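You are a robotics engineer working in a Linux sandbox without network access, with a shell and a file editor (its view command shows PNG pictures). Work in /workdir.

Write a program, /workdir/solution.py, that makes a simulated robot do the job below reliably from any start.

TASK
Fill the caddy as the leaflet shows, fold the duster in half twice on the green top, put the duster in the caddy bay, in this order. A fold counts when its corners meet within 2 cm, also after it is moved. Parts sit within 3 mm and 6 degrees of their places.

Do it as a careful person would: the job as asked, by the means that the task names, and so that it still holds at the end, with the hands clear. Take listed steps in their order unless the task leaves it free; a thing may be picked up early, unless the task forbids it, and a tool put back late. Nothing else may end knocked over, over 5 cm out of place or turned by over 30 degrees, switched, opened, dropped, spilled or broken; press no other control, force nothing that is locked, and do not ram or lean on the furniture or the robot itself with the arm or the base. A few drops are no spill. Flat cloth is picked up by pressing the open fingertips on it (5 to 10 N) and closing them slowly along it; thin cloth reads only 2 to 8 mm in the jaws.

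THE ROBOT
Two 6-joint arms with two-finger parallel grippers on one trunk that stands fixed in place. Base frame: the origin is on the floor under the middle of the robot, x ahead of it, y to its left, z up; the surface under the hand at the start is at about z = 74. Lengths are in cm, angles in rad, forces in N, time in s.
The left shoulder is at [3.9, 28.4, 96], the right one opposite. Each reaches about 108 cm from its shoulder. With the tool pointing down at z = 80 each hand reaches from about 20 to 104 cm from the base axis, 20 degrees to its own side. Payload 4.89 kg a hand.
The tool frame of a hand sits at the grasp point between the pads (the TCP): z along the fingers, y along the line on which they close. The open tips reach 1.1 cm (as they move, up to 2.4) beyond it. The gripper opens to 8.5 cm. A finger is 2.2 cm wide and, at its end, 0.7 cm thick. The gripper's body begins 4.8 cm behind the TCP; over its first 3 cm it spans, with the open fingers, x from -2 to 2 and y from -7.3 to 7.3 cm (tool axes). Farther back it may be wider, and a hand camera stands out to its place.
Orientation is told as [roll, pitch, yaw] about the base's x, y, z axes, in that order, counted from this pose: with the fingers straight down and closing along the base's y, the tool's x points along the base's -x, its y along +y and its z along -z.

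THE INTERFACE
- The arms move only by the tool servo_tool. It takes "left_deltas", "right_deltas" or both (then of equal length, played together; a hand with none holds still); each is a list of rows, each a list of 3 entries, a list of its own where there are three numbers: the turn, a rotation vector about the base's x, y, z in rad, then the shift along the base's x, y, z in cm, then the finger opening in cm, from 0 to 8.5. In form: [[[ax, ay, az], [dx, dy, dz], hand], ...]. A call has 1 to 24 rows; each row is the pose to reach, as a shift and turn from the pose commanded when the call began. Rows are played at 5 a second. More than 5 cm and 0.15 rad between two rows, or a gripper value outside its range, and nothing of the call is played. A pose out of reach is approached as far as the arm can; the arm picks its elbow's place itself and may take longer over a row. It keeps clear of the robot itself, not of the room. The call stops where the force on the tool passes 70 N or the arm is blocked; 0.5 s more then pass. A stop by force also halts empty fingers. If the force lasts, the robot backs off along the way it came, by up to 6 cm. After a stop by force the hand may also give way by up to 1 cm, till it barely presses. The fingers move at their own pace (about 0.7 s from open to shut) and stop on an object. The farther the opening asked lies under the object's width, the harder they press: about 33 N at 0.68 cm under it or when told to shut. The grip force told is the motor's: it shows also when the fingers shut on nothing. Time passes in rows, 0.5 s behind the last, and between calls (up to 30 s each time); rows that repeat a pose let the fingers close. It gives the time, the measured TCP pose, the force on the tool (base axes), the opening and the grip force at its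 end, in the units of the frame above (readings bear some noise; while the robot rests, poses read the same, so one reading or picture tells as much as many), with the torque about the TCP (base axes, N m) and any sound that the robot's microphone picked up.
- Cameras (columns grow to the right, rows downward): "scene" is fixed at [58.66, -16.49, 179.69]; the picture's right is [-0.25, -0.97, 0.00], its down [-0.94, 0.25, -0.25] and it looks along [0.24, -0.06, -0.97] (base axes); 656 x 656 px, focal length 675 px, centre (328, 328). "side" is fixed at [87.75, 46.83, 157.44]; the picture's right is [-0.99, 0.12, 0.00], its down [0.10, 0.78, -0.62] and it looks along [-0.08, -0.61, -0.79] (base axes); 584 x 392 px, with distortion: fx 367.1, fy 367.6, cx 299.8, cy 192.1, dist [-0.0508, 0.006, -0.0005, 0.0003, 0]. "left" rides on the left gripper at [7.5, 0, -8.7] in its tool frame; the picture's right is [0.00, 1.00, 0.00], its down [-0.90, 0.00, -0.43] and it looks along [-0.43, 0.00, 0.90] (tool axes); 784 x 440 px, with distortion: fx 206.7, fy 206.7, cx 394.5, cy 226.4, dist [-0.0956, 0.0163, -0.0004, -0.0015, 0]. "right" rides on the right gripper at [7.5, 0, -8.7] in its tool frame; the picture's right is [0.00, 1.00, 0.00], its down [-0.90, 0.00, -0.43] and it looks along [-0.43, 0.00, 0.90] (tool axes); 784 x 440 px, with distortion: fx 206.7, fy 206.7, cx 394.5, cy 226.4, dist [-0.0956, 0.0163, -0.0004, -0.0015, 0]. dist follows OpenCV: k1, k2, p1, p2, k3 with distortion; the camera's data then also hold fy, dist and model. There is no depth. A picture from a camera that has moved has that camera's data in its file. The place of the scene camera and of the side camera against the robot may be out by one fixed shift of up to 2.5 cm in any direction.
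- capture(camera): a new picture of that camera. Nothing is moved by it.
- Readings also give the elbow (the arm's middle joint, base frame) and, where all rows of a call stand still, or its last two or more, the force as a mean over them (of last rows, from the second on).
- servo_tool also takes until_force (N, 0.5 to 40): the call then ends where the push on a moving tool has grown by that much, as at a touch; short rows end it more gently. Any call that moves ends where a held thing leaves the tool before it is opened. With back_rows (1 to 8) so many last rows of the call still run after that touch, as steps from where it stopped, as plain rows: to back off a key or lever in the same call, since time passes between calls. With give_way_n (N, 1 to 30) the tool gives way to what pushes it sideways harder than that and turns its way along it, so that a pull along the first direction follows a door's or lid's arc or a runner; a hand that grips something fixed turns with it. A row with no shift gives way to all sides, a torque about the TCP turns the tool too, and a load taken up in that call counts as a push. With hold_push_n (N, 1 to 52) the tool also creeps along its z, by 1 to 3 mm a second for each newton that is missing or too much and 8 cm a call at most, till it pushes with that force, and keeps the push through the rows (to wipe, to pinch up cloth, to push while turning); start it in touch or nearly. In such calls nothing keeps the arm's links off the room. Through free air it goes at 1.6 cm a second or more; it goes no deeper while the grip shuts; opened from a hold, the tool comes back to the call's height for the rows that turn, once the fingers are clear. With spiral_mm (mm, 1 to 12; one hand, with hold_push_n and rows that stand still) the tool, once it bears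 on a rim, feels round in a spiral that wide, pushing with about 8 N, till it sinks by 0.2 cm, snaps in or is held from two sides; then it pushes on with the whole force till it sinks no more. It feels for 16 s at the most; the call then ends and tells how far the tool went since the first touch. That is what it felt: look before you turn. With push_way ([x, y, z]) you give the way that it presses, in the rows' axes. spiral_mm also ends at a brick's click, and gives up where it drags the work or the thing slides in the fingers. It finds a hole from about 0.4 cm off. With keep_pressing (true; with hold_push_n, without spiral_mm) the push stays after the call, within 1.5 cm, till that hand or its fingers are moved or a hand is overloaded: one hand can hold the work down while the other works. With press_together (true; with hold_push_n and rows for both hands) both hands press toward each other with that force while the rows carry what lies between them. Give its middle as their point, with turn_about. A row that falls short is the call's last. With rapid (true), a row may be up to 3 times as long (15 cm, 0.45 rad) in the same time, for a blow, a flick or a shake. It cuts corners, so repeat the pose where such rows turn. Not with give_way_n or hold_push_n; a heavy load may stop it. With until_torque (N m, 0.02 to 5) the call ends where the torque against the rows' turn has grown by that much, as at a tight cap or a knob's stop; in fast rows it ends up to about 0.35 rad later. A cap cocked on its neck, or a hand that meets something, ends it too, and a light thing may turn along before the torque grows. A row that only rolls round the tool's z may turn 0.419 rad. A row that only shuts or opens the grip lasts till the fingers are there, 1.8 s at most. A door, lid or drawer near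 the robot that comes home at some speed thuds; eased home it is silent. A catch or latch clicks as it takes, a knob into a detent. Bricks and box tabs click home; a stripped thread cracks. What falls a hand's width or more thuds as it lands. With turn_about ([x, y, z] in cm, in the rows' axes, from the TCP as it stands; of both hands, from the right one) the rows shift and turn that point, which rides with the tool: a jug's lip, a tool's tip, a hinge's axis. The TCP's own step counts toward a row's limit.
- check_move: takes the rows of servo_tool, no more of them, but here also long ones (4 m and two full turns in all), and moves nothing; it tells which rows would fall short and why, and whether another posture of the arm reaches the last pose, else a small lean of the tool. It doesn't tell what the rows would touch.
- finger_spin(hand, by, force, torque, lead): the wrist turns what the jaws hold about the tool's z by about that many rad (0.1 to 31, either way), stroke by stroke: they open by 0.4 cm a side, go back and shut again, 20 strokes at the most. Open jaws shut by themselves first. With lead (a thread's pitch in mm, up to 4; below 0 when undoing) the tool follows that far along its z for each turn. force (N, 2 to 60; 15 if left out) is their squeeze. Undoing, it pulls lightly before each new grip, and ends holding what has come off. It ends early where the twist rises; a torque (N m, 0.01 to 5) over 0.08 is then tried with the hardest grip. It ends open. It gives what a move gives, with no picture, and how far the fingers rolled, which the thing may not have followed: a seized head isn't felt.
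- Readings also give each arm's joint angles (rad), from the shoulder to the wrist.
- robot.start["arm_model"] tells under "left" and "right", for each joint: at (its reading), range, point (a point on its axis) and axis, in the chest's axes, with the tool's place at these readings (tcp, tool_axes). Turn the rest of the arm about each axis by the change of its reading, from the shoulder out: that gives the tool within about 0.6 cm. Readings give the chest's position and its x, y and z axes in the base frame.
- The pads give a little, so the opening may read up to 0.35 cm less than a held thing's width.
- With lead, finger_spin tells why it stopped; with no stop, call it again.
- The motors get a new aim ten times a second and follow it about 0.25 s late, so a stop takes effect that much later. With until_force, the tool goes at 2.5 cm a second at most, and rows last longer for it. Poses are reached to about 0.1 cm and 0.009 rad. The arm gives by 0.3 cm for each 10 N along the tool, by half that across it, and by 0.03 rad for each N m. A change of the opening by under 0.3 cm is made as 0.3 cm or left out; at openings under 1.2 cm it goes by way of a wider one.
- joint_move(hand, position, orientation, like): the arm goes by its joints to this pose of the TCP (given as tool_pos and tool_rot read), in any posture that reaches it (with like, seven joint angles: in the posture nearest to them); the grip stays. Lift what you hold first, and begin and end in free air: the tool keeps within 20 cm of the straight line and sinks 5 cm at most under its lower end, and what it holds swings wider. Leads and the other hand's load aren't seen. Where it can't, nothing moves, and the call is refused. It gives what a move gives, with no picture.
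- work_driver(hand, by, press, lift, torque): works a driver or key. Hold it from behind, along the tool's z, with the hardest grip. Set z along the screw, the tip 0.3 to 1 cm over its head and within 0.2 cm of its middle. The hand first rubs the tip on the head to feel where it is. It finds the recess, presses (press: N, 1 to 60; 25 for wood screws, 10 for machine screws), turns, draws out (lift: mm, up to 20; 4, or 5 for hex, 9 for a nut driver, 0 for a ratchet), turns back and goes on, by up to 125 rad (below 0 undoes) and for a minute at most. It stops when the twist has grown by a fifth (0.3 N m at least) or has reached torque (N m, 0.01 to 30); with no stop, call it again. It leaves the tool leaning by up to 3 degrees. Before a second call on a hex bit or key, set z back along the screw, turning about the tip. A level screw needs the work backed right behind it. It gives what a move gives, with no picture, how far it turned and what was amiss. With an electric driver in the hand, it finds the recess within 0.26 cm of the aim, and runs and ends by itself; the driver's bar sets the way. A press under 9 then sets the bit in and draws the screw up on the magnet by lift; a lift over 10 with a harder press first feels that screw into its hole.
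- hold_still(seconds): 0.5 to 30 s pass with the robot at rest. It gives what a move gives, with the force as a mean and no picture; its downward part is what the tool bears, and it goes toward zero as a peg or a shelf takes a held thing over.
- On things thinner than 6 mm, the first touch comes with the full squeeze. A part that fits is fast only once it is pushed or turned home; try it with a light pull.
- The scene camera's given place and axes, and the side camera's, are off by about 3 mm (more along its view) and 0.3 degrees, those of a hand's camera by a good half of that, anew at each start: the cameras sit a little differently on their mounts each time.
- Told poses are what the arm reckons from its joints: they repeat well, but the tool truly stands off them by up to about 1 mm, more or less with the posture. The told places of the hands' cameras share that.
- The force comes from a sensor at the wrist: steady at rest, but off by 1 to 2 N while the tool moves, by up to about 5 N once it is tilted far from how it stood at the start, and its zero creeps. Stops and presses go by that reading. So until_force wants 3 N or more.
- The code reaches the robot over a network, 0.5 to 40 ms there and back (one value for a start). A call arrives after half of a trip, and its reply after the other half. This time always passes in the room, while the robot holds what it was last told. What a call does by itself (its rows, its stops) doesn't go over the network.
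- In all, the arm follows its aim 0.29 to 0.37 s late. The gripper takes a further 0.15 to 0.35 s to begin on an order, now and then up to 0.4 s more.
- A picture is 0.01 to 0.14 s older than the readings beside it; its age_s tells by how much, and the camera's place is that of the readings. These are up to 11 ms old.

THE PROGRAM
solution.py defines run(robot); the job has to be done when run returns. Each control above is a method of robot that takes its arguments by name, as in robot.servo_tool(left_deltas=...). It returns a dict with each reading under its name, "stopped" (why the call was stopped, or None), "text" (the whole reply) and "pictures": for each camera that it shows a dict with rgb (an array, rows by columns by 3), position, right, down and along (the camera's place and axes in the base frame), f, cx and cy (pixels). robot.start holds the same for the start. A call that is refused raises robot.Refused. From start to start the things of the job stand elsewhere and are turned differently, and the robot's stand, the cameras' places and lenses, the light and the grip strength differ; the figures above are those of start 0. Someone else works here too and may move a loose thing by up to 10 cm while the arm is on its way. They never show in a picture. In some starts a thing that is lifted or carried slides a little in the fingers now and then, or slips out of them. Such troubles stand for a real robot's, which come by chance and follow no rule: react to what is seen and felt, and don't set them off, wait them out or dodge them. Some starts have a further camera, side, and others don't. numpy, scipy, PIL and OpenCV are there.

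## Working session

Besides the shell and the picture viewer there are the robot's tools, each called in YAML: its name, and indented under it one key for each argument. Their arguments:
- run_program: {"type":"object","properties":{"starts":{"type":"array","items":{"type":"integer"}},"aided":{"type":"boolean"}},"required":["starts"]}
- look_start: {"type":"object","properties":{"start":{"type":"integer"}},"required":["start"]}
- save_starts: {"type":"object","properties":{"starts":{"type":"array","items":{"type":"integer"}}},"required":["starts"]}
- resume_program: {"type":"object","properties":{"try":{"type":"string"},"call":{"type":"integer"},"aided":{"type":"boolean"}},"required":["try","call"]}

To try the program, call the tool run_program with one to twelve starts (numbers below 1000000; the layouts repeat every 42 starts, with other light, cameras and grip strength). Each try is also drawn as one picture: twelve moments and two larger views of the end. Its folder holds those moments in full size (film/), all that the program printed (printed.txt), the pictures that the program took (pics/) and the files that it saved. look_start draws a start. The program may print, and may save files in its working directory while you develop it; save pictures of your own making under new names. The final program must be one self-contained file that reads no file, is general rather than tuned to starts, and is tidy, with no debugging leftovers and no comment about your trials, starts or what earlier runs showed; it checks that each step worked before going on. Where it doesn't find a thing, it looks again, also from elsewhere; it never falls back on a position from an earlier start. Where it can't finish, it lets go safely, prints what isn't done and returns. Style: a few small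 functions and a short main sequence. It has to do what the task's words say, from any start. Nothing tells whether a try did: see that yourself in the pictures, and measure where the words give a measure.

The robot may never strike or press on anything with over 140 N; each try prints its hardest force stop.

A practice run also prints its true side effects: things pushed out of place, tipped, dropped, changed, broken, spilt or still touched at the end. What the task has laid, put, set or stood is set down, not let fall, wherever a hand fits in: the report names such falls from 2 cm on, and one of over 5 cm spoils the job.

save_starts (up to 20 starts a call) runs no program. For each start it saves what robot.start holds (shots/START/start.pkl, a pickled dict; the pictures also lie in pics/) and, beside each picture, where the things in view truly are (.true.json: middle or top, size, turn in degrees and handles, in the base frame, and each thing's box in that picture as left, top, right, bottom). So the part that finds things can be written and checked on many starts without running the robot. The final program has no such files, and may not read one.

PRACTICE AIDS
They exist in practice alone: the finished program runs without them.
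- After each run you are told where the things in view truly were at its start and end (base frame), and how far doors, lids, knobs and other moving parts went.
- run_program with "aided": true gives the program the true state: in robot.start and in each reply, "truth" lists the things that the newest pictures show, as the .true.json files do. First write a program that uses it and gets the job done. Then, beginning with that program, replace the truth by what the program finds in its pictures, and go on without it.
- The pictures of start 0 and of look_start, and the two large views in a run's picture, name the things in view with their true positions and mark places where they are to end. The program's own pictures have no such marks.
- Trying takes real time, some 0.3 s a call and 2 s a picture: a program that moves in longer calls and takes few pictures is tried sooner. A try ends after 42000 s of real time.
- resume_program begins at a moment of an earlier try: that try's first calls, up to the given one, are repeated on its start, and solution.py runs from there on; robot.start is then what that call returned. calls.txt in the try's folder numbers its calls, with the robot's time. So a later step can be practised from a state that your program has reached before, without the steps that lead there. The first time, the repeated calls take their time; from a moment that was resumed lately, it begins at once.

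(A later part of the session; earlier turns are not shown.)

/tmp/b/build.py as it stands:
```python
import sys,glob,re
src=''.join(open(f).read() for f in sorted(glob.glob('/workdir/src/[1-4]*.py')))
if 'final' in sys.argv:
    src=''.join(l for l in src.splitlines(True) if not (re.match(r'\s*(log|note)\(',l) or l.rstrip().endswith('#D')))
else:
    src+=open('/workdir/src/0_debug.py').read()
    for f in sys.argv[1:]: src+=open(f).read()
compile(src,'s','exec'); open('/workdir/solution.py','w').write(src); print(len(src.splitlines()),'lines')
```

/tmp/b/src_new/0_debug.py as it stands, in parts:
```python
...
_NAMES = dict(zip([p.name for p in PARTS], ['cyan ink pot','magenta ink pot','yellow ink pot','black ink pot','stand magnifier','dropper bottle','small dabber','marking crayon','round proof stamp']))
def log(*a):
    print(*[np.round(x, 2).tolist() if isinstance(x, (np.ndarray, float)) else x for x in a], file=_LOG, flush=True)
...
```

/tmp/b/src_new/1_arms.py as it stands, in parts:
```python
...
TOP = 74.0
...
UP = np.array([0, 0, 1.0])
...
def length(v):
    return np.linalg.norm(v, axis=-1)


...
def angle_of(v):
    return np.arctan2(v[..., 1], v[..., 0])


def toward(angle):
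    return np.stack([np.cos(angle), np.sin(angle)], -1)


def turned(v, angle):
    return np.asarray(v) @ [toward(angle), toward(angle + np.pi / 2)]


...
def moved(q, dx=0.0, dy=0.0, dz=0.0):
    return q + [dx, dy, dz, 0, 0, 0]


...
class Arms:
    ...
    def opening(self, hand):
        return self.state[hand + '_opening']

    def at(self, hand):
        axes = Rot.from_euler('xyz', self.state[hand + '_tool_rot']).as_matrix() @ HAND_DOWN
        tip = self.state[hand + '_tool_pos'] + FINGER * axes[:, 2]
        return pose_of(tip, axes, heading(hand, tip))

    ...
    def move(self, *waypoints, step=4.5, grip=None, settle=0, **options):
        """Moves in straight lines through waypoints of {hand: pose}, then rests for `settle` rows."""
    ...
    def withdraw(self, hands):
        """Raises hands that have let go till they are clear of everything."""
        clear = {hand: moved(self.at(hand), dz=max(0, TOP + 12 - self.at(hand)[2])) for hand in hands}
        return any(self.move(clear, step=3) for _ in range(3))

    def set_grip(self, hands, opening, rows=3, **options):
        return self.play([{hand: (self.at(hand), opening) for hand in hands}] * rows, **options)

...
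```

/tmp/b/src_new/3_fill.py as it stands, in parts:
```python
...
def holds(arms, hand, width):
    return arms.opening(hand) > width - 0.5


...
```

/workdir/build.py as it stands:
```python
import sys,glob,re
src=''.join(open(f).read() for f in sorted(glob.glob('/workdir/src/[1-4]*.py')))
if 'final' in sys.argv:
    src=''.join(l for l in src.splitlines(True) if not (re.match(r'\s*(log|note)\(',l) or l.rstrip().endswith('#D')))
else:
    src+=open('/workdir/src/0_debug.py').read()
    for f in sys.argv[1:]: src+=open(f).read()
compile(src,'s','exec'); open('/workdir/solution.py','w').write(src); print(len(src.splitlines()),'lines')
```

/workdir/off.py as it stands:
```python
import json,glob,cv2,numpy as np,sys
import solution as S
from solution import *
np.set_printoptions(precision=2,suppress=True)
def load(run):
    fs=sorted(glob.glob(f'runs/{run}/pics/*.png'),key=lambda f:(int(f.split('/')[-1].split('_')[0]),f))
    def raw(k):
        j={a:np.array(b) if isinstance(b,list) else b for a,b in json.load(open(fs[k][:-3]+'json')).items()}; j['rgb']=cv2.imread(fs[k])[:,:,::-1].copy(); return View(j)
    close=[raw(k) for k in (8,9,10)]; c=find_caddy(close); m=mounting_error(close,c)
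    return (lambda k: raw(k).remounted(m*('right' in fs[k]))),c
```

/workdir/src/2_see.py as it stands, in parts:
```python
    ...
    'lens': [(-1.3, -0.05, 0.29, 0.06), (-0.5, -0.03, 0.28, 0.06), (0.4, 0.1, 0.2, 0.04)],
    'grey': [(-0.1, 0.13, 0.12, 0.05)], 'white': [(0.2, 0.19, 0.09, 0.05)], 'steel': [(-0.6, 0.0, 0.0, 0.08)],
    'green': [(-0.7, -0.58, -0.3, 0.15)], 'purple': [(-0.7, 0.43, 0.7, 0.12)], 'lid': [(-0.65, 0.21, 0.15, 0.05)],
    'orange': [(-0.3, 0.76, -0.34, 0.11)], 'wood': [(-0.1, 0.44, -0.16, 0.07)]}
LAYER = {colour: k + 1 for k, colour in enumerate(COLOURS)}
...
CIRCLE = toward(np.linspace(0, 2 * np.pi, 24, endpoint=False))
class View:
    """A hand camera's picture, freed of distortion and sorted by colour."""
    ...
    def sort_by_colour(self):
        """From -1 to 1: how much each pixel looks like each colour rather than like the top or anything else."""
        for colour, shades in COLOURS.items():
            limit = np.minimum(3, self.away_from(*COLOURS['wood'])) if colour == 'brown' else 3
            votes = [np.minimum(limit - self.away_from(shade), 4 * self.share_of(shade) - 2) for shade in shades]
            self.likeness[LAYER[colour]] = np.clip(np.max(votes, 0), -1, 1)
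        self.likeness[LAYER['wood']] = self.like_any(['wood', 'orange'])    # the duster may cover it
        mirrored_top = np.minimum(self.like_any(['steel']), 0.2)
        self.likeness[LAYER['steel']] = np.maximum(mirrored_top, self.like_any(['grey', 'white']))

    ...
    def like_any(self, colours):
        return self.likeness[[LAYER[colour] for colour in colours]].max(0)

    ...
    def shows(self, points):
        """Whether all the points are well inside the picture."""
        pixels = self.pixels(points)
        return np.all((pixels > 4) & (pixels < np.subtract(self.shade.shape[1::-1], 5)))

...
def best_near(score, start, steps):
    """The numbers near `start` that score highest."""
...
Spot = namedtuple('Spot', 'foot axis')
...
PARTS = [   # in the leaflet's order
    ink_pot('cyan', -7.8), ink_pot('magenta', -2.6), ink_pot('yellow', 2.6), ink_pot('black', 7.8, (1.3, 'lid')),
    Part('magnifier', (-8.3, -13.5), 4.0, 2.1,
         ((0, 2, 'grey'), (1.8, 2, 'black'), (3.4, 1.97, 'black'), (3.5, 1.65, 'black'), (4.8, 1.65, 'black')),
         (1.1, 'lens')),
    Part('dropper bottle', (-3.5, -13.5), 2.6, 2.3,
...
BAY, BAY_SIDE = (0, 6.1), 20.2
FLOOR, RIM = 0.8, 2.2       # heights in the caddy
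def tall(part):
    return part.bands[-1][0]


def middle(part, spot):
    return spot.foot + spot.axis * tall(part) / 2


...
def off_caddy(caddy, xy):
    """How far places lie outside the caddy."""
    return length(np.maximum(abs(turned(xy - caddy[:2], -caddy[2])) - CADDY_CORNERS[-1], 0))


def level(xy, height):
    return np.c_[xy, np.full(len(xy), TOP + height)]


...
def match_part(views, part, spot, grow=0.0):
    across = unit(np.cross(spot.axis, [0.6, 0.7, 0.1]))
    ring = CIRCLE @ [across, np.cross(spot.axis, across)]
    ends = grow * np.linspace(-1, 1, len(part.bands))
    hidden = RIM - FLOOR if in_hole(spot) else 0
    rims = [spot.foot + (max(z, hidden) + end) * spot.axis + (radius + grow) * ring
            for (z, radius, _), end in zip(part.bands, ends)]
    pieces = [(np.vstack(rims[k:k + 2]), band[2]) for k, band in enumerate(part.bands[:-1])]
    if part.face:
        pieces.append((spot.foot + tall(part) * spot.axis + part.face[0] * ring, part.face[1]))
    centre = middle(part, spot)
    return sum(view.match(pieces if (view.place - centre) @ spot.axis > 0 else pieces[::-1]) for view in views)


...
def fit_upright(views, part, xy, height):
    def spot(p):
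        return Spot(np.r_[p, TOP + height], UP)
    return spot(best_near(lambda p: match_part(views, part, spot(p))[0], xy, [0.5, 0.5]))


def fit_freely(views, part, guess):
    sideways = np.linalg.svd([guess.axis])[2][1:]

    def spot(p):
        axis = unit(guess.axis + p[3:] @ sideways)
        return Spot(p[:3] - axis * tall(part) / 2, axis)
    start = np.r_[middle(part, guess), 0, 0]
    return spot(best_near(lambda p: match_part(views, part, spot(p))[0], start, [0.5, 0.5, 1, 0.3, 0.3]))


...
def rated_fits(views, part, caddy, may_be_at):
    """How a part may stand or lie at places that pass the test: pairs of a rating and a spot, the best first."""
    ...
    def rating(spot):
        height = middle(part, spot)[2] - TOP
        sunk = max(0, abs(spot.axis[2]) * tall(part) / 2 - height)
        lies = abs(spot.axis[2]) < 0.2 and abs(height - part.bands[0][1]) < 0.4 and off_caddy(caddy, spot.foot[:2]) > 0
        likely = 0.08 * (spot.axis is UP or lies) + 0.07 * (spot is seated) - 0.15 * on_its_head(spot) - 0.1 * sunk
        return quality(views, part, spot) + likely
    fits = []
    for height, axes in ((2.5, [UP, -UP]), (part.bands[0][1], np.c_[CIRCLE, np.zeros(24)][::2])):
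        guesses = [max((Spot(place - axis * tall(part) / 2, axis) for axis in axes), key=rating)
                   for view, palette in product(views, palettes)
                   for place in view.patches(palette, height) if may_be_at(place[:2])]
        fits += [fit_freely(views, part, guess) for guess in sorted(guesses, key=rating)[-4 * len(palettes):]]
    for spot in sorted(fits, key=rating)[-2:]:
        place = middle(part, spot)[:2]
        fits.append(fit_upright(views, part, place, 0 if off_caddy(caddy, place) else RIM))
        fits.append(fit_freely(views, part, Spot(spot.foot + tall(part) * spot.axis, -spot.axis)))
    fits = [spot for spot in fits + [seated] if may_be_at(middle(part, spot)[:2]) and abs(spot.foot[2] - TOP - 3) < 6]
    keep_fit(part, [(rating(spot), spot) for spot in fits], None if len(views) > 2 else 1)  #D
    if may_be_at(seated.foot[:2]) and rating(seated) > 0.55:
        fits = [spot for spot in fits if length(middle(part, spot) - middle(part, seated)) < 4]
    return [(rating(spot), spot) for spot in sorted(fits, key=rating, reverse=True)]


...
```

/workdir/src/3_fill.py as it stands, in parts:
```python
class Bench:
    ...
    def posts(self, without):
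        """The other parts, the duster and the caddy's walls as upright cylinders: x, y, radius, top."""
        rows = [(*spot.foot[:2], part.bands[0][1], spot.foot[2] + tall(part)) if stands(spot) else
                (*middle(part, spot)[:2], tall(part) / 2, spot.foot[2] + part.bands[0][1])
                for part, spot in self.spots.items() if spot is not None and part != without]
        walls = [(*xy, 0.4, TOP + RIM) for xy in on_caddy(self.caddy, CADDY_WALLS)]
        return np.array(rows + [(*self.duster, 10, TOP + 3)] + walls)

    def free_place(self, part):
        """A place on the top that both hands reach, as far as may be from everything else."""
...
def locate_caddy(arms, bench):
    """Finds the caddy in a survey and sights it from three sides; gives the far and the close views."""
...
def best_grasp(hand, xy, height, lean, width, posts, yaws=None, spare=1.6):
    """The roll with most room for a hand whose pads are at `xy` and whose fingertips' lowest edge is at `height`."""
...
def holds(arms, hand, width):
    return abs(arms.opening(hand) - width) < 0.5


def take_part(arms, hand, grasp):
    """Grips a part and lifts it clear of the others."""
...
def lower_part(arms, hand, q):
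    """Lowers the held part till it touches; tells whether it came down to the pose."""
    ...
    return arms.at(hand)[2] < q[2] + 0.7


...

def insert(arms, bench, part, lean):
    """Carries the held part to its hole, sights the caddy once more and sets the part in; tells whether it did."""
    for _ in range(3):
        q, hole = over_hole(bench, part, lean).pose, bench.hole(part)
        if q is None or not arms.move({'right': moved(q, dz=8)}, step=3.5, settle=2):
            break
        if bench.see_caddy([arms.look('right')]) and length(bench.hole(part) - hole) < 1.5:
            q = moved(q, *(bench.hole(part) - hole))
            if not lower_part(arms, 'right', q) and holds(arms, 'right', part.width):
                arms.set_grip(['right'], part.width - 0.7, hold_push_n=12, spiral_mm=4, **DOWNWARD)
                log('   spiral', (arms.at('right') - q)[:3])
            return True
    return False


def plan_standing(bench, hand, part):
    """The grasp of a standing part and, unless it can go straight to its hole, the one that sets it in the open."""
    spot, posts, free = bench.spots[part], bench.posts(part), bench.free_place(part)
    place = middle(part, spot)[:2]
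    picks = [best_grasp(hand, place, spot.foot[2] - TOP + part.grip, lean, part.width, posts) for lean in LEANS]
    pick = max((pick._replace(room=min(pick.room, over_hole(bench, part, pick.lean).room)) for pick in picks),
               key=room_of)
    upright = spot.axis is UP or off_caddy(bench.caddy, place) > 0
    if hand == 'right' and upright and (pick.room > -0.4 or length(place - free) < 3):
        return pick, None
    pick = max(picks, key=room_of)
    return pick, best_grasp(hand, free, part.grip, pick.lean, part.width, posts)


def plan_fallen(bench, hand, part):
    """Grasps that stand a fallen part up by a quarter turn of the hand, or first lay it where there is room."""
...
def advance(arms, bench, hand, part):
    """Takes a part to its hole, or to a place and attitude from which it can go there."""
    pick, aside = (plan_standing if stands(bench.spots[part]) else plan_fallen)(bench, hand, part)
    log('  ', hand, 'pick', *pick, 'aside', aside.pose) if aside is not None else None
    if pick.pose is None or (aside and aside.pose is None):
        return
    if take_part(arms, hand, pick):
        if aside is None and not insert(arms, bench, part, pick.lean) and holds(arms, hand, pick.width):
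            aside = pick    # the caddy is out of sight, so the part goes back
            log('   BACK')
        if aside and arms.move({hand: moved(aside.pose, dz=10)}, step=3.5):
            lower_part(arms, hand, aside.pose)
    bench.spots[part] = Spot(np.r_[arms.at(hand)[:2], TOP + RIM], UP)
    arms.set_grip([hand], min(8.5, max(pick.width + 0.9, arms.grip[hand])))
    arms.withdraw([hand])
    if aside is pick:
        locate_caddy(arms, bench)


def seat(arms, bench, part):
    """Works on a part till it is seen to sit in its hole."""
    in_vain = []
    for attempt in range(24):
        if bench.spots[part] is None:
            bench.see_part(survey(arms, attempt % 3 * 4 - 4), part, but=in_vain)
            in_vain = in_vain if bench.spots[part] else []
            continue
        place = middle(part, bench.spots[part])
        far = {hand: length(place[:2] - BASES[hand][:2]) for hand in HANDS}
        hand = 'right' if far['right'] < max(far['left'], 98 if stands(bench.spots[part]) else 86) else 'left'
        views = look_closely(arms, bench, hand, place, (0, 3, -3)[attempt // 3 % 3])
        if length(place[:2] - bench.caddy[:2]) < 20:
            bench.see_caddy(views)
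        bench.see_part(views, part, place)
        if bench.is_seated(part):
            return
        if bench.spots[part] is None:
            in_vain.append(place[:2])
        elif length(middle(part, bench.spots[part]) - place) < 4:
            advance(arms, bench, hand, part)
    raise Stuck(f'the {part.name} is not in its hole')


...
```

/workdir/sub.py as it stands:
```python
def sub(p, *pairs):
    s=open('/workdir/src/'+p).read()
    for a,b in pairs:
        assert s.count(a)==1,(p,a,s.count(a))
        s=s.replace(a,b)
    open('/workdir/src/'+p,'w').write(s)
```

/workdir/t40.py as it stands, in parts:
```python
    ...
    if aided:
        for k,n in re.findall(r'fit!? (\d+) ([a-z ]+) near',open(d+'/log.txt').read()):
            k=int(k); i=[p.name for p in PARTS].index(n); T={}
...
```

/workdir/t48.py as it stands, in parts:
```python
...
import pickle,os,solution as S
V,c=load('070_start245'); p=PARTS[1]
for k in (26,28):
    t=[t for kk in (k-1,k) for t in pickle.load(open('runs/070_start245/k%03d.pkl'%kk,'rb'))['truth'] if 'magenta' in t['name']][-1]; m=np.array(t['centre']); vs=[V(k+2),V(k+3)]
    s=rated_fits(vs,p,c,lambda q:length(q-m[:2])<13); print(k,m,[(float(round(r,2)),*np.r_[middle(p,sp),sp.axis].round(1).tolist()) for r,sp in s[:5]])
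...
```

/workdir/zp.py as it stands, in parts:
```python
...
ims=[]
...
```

View /workdir/v/m.png

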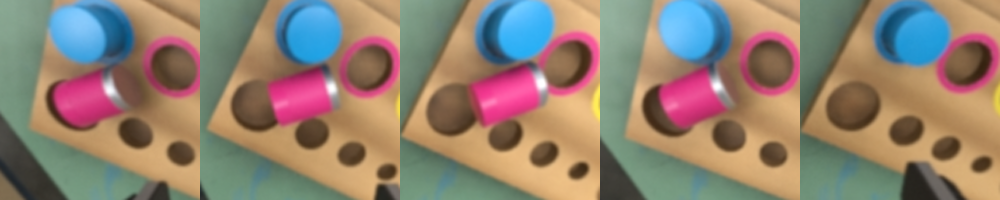

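```bash
cd /workdir; python - <<'E'
from sub import sub
sub('2_see.py',('''        mirrored_top = np.minimum(self.like_any(['steel']), 0.2)
        self.likeness[LAYER['steel']] = np.maximum(mirrored_top, ''','''        mirrored = np.minimum(self.like_any(['steel']), 0.2)
        self.likeness[LAYER['steel']] = np.maximum(mirrored, '''),
(", 'steel': [(-0.6, 0.0, 0.0, 0.08)],\n",", 'lid': [(-0.65, 0.21, 0.15, 0.05)],\n"),
("0.7, 0.12)], 'lid': [(-0.65, 0.21, 0.15, 0.05)],\n","0.7, 0.12)],\n"),
("    'grey': [","    'steel': [(-0.6, 0.0, 0.0, 0.08), (-0.8, 0.42, -0.04, 0.06)],    # as it mirrors the top and the caddy\n    'grey': ["),
('''        lies = abs(spot.axis[2]) < 0.2 and abs(height - part.bands[0][1]) < 0.4 and off_caddy(caddy, spot.foot[:2]) > 0
''','''        lies = abs(spot.axis[2]) < 0.2 and abs(height - ground(caddy, centre[:2]) - part.bands[0][1]) < 0.4
'''),
('''        height = middle(part, spot)[2] - TOP
''','''        centre = middle(part, spot)
        height = centre[2] - TOP
'''),
("place, 0 if off_caddy(caddy, place) else RIM))","place, ground(caddy, place)))"),
('''def level(''','''def ground(caddy, xy):
    """The height of the top, the bay's floor or the rest of the caddy, whichever is at a place."""
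    if abs(turned(xy - caddy[:2], -caddy[2]) - BAY).max() < BAY_SIDE / 2:
        return FLOOR + 0.01
    return 0 if off_caddy(caddy, xy) else RIM


def level('''))
s=open('src/3_fill.py').read()
a=s.index("    if take_part(arms, hand, pick):"); b=s.index('def seat(')
s=s[:a]+'''    caddy_lost = False
    if take_part(arms, hand, pick):
        if aside is None:
            askew = arms.opening(hand) > pick.width + 0.5
            caddy_lost = not askew and not insert(arms, bench, part, pick.lean) and holds(arms, hand, pick.width)
            aside = in_the_open(bench, hand, part, pick.lean) if askew or caddy_lost else None
            log('   BACK', askew, caddy_lost) if aside else None
        if aside and arms.move({hand: moved(aside.pose, dz=10)}, step=3.5):
            lower_part(arms, hand, aside.pose)
    bench.spots[part] = Spot(np.r_[arms.at(hand)[:2], TOP + RIM], UP)
    arms.set_grip([hand], min(8.5, max(pick.width, arms.opening(hand)) + 0.9))
    arms.withdraw([hand])
    if caddy_lost:
        locate_caddy(arms, bench)


'''+s[b:]
open('src/3_fill.py','w').write(s)
sub('3_fill.py',("    return abs(arms.opening(hand) - width) < 0.5\n","    return arms.opening(hand) > width - 0.5\n"),
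('''def insert(''','''def in_the_open(bench, hand, part, lean):
    return best_grasp(hand, bench.free_place(part), part.grip, lean, part.width, bench.posts(part))


def insert('''),
("    return pick, best_grasp(hand, free, part.grip, pick.lean, part.width, posts)\n\n\ndef plan_fallen","    return pick, in_the_open(bench, hand, part, pick.lean)\n\n\ndef plan_fallen"))
E
python build.py; python t48.py; cat > t49.py <<'E'
# all fallen cases of aided runs
from off import *
import pickle,re,solution as S
out=[]
for d in sorted(glob.glob('runs/0[4-9]*')):
    if not glob.glob(d+'/k060.pkl') and '070_start245' not in d: continue
    cases=re.findall(r'fit! (\d+) ([a-z ]+) near .* (\d\d+)\n',open(d+'/log.txt').read())
    if not cases: continue
    K=lambda k:pickle.load(open(d+'/k%03d.pkl'%k,'rb'))
    for k,n,tilt in cases:
        k=int(k); i=[p.name for p in PARTS].index(n); p=PARTS[i]; T={t['name']:t for kk in (3,4,k-1,k) for t in K(kk)['truth']}; t=T[S._NAMES[n]]; m=np.array(t['centre'])
        vs=[View(K(kk)['pic']) for kk in (k-1,k)]
        if not all(v.shows(m+np.c_[CIRCLE,np.zeros(24)]*2) for v in vs): continue
        c=np.r_[T['caddy']['centre'][:2],np.radians(T['caddy']['yaw'])]
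        s=rated_fits(vs,p,c,lambda q:length(q-m[:2])<8); tl=lambda sp:np.degrees(np.arccos(sp.axis[2]))
        good=max([r for r,sp in s if abs(tl(sp)-t['tilt'])<25],default=0); bad=max([r for r,sp in s if abs(tl(sp)-t['tilt'])>=25],default=0)
        flip=max([r for r,sp in s if sp.axis@s[0][1].axis<-.7],default=0)
        out.append((round(good-bad,2),d[5:].replace('_start',':'),k,n[:4],t['tilt'],round(good,2),round(good-flip,2)))
print(len(out)); print(*[' '.join(map(str,o)) for o in sorted(out)[:8]],sep='\n'); print('flip',*[' '.join(map(str,o[1:])) for o in sorted(out,key=lambda o:o[-1])[:6]],sep='\n')
E
python t49.py
```

```text
1290 lines
26 [ 87.9 -60.4  77.8] [(0.78, 87.9, -60.3, 78.0, -0.0, -1.0, -0.1), (0.77, 87.8, -60.3, 78.0, 0.0, -1.0, -0.1), (0.76, 87.9, -61.2, 78.0, -0.2, 0.5, 0.9), (0.76, 87.9, -61.2, 78.0, -0.2, 0.5, 0.9), (0.75, 87.8, -61.1, 78.1, -0.1, 0.5, 0.9)]
   truth [-0. -1.  0.] 0.663982204653084 [ 87.91 -60.5   77.78] [-0.03 -1.   -0.01] 0.6935338727855734
28 [ 87.9 -60.4  77.8] [(0.77, 87.9, -60.3, 77.9, 0.0, -1.0, -0.1), (0.72, 87.7, -60.8, 78.3, 0.0, 0.0, 1.0), (0.72, 87.7, -60.8, 78.3, 0.0, 0.0, 1.0), (0.71, 87.9, -60.9, 77.9, -0.2, 0.1, 1.0), (0.71, 88.0, -60.9, 77.9, -0.2, 0.2, 1.0)]
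   truth [-0. -1.  0.] 0.6457838729398334 [ 87.93 -60.32  77.86] [ 0.01 -0.99 -0.13] 0.6914330432811114
89
-0.09 070:272 15 cyan 90 0.7 0.7
-0.07 070:272 13 cyan 90 0.71 0.71
-0.07 070:272 17 cyan 90 0.71 0.71
-0.01 062:65 42 blac 90 0.74 0.01
0.0 062:65 44 blac 90 0.73 0.02
0.04 070:245 26 mage 90 0.77 0.1
0.05 062:65 46 blac 90 0.78 0.06
0.05 070:272 29 cyan 90 0.8 0.09
flip
062:65 42 blac 90 0.74 0.01
062:65 44 blac 90 0.73 0.02
042:19 13 cyan 90 0.85 0.05
062:65 50 blac 90 0.81 0.05
062:65 15 cyan 90 0.67 0.06
062:65 46 blac 90 0.78 0.06
```

```bash
cd /workdir; python - <<'E'
from sub import sub
sub('2_see.py',('''def fit_freely(''','''def fit_lying(views, part, xy, height):
    def spot(p):
        axis = np.r_[toward(p[2]), 0]
        return Spot(np.r_[p[:2], TOP + height + part.bands[0][1]] - axis * tall(part) / 2, axis)

    def score(p):
        return match_part(views, part, spot(p))[0]
    return spot(best_near(score, max((np.r_[xy, way] for way in angle_of(CIRCLE)), key=score), [0.5, 0.5, 0.3]))


def fit_freely('''),
("        fits.append(fit_upright(views, part, place, ground(caddy, place)))\n","        fits += [fit(views, part, place, ground(caddy, place)) for fit in (fit_upright, fit_lying)]\n"))
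s=open('t49.py').read().replace("round(good,2),round(good-flip,2)","round(good,2),[round(tl(sp)) for r,sp in s if r==bad][:1],round(good-flip,2)"); open('t49.py','w').write(s)
E
python build.py; python t49.py; grep -E -A1 "fit!? (13|15|17|19|21|23) " runs/070_start272/log.txt | cut -c1-140; python zp.py 070_start272:70,-15,75.6:15,16,17,18 062_start65:66,-3,75.6:44
```

```text
1300 lines
89
-0.06 070:272 15 cyan 90 0.73 [12] 0.73
-0.03 070:272 13 cyan 90 0.75 [27] 0.75
-0.02 070:272 17 cyan 90 0.77 [19] 0.77
-0.01 062:65 42 blac 90 0.74 [50] 0.0
0.03 062:65 44 blac 90 0.76 [0] 0.06
0.04 070:245 26 mage 90 0.77 [28] 0.1
0.05 061:28 14 cyan 11 0.66 [90] 0.66
0.05 070:272 29 cyan 90 0.8 [0] 0.09
flip
062:65 42 blac 90 0.74 [50] 0.0
070:228 18 mage 90 0.61 [0] 0.02
062:65 13 cyan 90 0.69 [40] 0.04
062:65 15 cyan 90 0.71 [38] 0.04
062:65 17 cyan 90 0.71 [34] 0.04
062:65 19 cyan 90 0.71 [39] 0.04
  fit! 13 cyan ink pot near 0.8 [72.55, -31.66, 74.48] [-0.41, 0.13, 0.9] err [-0.02, 0.21, -0.02] 90
  fit! 15 cyan ink pot near 0.81 [72.21, -31.17, 74.24] [-0.23, -0.03, 0.97] err [0.04, 0.37, -0.11] 90
   right pick 1.2 [71.74, -31.23, 76.54, -0.04, 0.0, -0.0] 0.0 3.2 aside [58.13, 4.0, 76.3, 0.53, 0.0, 0.0]
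--
  fit! 17 cyan ink pot near 0.82 [72.56, -32.63, 74.35] [-0.34, 0.04, 0.94] err [0.04, 0.25, -0.08] 90
   right pick 1.09 [71.43, -32.5, 75.12, -0.12, 0.0, -0.0] 0.0 3.2 aside [58.13, 4.0, 74.3, 1.31, 0.0, 0.0]
--
  fit! 19 cyan ink pot near -0.52 [66.26, -28.46, 74.8] True err [-8.64, -14.06, 0.8] 0
  fit 23 cyan ink pot far 0.91 [74.93, -14.33, 74.0] True err [0.03, 0.07, 0.0] 0
  fit 25 cyan ink pot near 0.95 [74.86, -14.45, 74.0] True err [-0.04, -0.05, 0.0] 0
```

View /workdir/v/m.png

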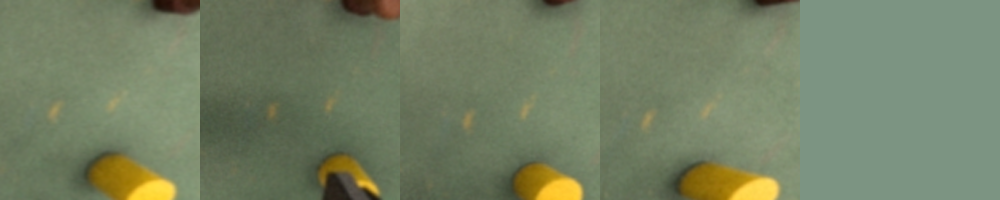

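```bash
cd /workdir && python build.py && wc src/*.py solution.py && cat src/1_arms.py
```

```text
1300 lines
    21    216   1664 src/0_debug.py
   186    911   7172 src/1_arms.py
   356   2348  18558 src/2_see.py
   271   1673  13298 src/3_fill.py
   466   2953  22745 src/4_duster.py
  1300   8101  63437 solution.py
  2600  16202 126874 total
"""Fills the proofing caddy, folds the duster twice and lays it in the caddy's bay.

Lengths are in cm and angles in rad, in the base frame; heights count from the green top.
"""
from collections import namedtuple
from copy import copy
from itertools import permutations, product

import cv2
import numpy as np
from scipy.ndimage import gaussian_filter1d, minimum_filter1d
from scipy.optimize import minimize
from scipy.spatial.transform import Rotation as Rot

TOP = 74.0
HANDS = ('left', 'right')
SIGN = {'left': 1, 'right': -1}
BASES = {'left': np.array([6.0, 42.0, 96.0]), 'right': np.array([6.0, -42.0, 96.0])}
FINGER = 2.35       # from the TCP to the shut fingertips
UP = np.array([0, 0, 1.0])
HAND_DOWN = np.diag([-1.0, 1.0, -1.0])
DOWNWARD = dict(push_way=[0, 0, -1])


class Stuck(Exception):
    """A step of the job could not be done. It is raised only after the hands have let go."""


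# ---------------------------------------------------------------- geometry

def length(v):
    return np.linalg.norm(v, axis=-1)


def unit(v):
    return v / np.maximum(length(v), 1e-9)[..., None]


def cross2(a, b):
    return a[..., 0] * b[..., 1] - a[..., 1] * b[..., 0]


def angle_of(v):
    return np.arctan2(v[..., 1], v[..., 0])


def toward(angle):
    return np.stack([np.cos(angle), np.sin(angle)], -1)


def turned(v, angle):
    return np.asarray(v) @ [toward(angle), toward(angle + np.pi / 2)]


def wrap(angle):
    return (angle + np.pi) % (2 * np.pi) - np.pi


# ---------------------------------------------------------------- the arms

def pose(xy, height, yaw=0.0, tilt=(0.0, 0.0)):
    """A hand's pose: its fingertips' place, its roll about the fingers, and the way and angle that they lean."""
    return np.r_[xy, TOP + height, yaw, tilt].astype(float)


def moved(q, dx=0.0, dy=0.0, dz=0.0):
    return q + [dx, dy, dz, 0, 0, 0]


def tool_of(q):
    """The TCP and the tool axes of a pose."""
    axes = (Rot.from_rotvec([q[5], -q[4], 0]) * Rot.from_euler('z', q[3])).as_matrix() @ HAND_DOWN
    return q[:3] - FINGER * axes[:, 2], axes


def pose_of(tip, axes, near):
    """The pose with these tool axes; its roll is counted within half a turn of `near`."""
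    q = np.r_[tip, 0, unit(axes[:2, 2]) * np.arccos(min(1, -axes[2, 2]))]
    twist = (tool_of(q)[1] @ HAND_DOWN).T @ axes @ HAND_DOWN
    q[3] = near + wrap(angle_of(twist[:, 0]) - near)
    return q


def heading(hand, place):
    """The direction of the plane in which an arm reaches for a place."""
    v = place[:2] - BASES[hand][:2]
    return angle_of(v) + SIGN[hand] * np.arcsin(min(1, 13.3 / length(v)))


def in_reach(hand, q):
    tcp, axes = tool_of(q)
    wrist = tcp - 24.2 * axes[:, 2]
    way = toward(heading(hand, wrist))
    wrist = wrist - 10 * unit(np.cross(axes[:, 2], [-way[1], way[0], 0])) - BASES[hand]
    return np.hypot(wrist[:2] @ way, wrist[2]) < 80 and abs(q[3] - angle_of(way)) < 2.8


def within_reach(hand, q):
    """The pose, leaning outward as far as the arm needs."""
    step = np.r_[0, 0, 0, 0, 0.02 * toward(heading(hand, q))]
    return next((q + k * step for k in range(55) if in_reach(hand, q + k * step)), q)


def rise(gap):
    """How much shorter the fingers are when open."""
    return 5.67 - np.sqrt(32.5 - (gap / 2 - 0.6) ** 2)


class Arms:
    """The robot, moved by poses. Each move tells whether it ran to its end."""

    def __init__(self, robot):
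        self.robot, self.state = robot, robot.start
        self.grip = {hand: min(8.5, self.opening(hand)) for hand in HANDS}
        self.mounting = {hand: np.zeros(6) for hand in HANDS}

    def opening(self, hand):
        return self.state[hand + '_opening']

    def at(self, hand):
        axes = Rot.from_euler('xyz', self.state[hand + '_tool_rot']).as_matrix() @ HAND_DOWN
        tip = self.state[hand + '_tool_pos'] + FINGER * axes[:, 2]
        return pose_of(tip, axes, heading(hand, tip))

    def play(self, rows, **options):
        """Plays rows of {hand: (pose, opening)}."""
        last = {hand: self.at(hand) for hand in rows[0]}
        for first in range(0, len(rows), 24):
            deltas = {hand + '_deltas': [] for hand in last}
            for hand in last:
                place0, axes0 = tool_of(last[hand])
                for row in rows[first:first + 24]:
                    last[hand], self.grip[hand] = row[hand]
                    place, axes = tool_of(last[hand])
                    turn = Rot.from_matrix(axes @ axes0.T).as_rotvec()
                    deltas[hand + '_deltas'].append([turn.tolist(), (place - place0).tolist(), float(self.grip[hand])])
            try:
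                self.state = self.robot.servo_tool(**deltas, **options)
            except self.robot.Refused:
                log('   REFUSED', __import__('sys').exc_info()[1])
                return False
            if self.state['stopped']:
                log('   stopped', self.state['stopped'][8:70]) if not options else None
                return False
        log('   SHORT', *[np.r_[q, self.at(h)] for h, q in last.items()]) if any(length(q[:3] - self.at(h)[:3]) > 2 for h, q in last.items()) else None
        return all(length(q[:3] - self.at(hand)[:3]) < 2 for hand, q in last.items())

    def move(self, *waypoints, step=4.5, grip=None, settle=0, **options):
        """Moves in straight lines through waypoints of {hand: pose}, then rests for `settle` rows."""
        last = {hand: self.at(hand) for hand in waypoints[0]}
        rows = []
        for point in waypoints:
            point = {hand: within_reach(hand, q) for hand, q in point.items()}
            spans = [q - last[hand] for hand, q in point.items()]
            count = 1 + int(max(max(length(span[:3]) / step, length(span[3:]) / 0.135) for span in spans))
            rows += [{hand: (last[hand] + (q - last[hand]) * k / count, self.grip[hand] if grip is None else grip)
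                      for hand, q in point.items()} for k in range(1, count + 1)]
            last = point
        return self.play(rows + rows[-1:] * settle, **options)

    def lift(self, hand, by):
        return self.move({hand: moved(self.at(hand), dz=by)}, step=3)

    def withdraw(self, hands):
        """Raises hands that have let go till they are clear of everything."""
        clear = {hand: moved(self.at(hand), dz=max(0, TOP + 12 - self.at(hand)[2])) for hand in hands}
        return any(self.move(clear, step=3) for _ in range(3))

    def set_grip(self, hands, opening, rows=3, **options):
        return self.play([{hand: (self.at(hand), opening) for hand in hands}] * rows, **options)

    def park_other(self, hand):
        """Takes the other hand out of this one's way."""
        other = HANDS[hand == 'left']
        rest = pose([46, 52 * SIGN[other]], 28)
        if length(self.at(other) - rest) > 1:
            self.move({other: rest})

    def look(self, hand, q=None):
        """A view from the hand's camera, taken at a pose if one is given."""
        if q is not None:
            self.move({hand: q}, grip=8.5, settle=2)
        shot = self.robot.capture(camera=hand)
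        keep(shot, hand)  #D
        return View(shot['pictures'][hand]).remounted(self.mounting[hand])
```

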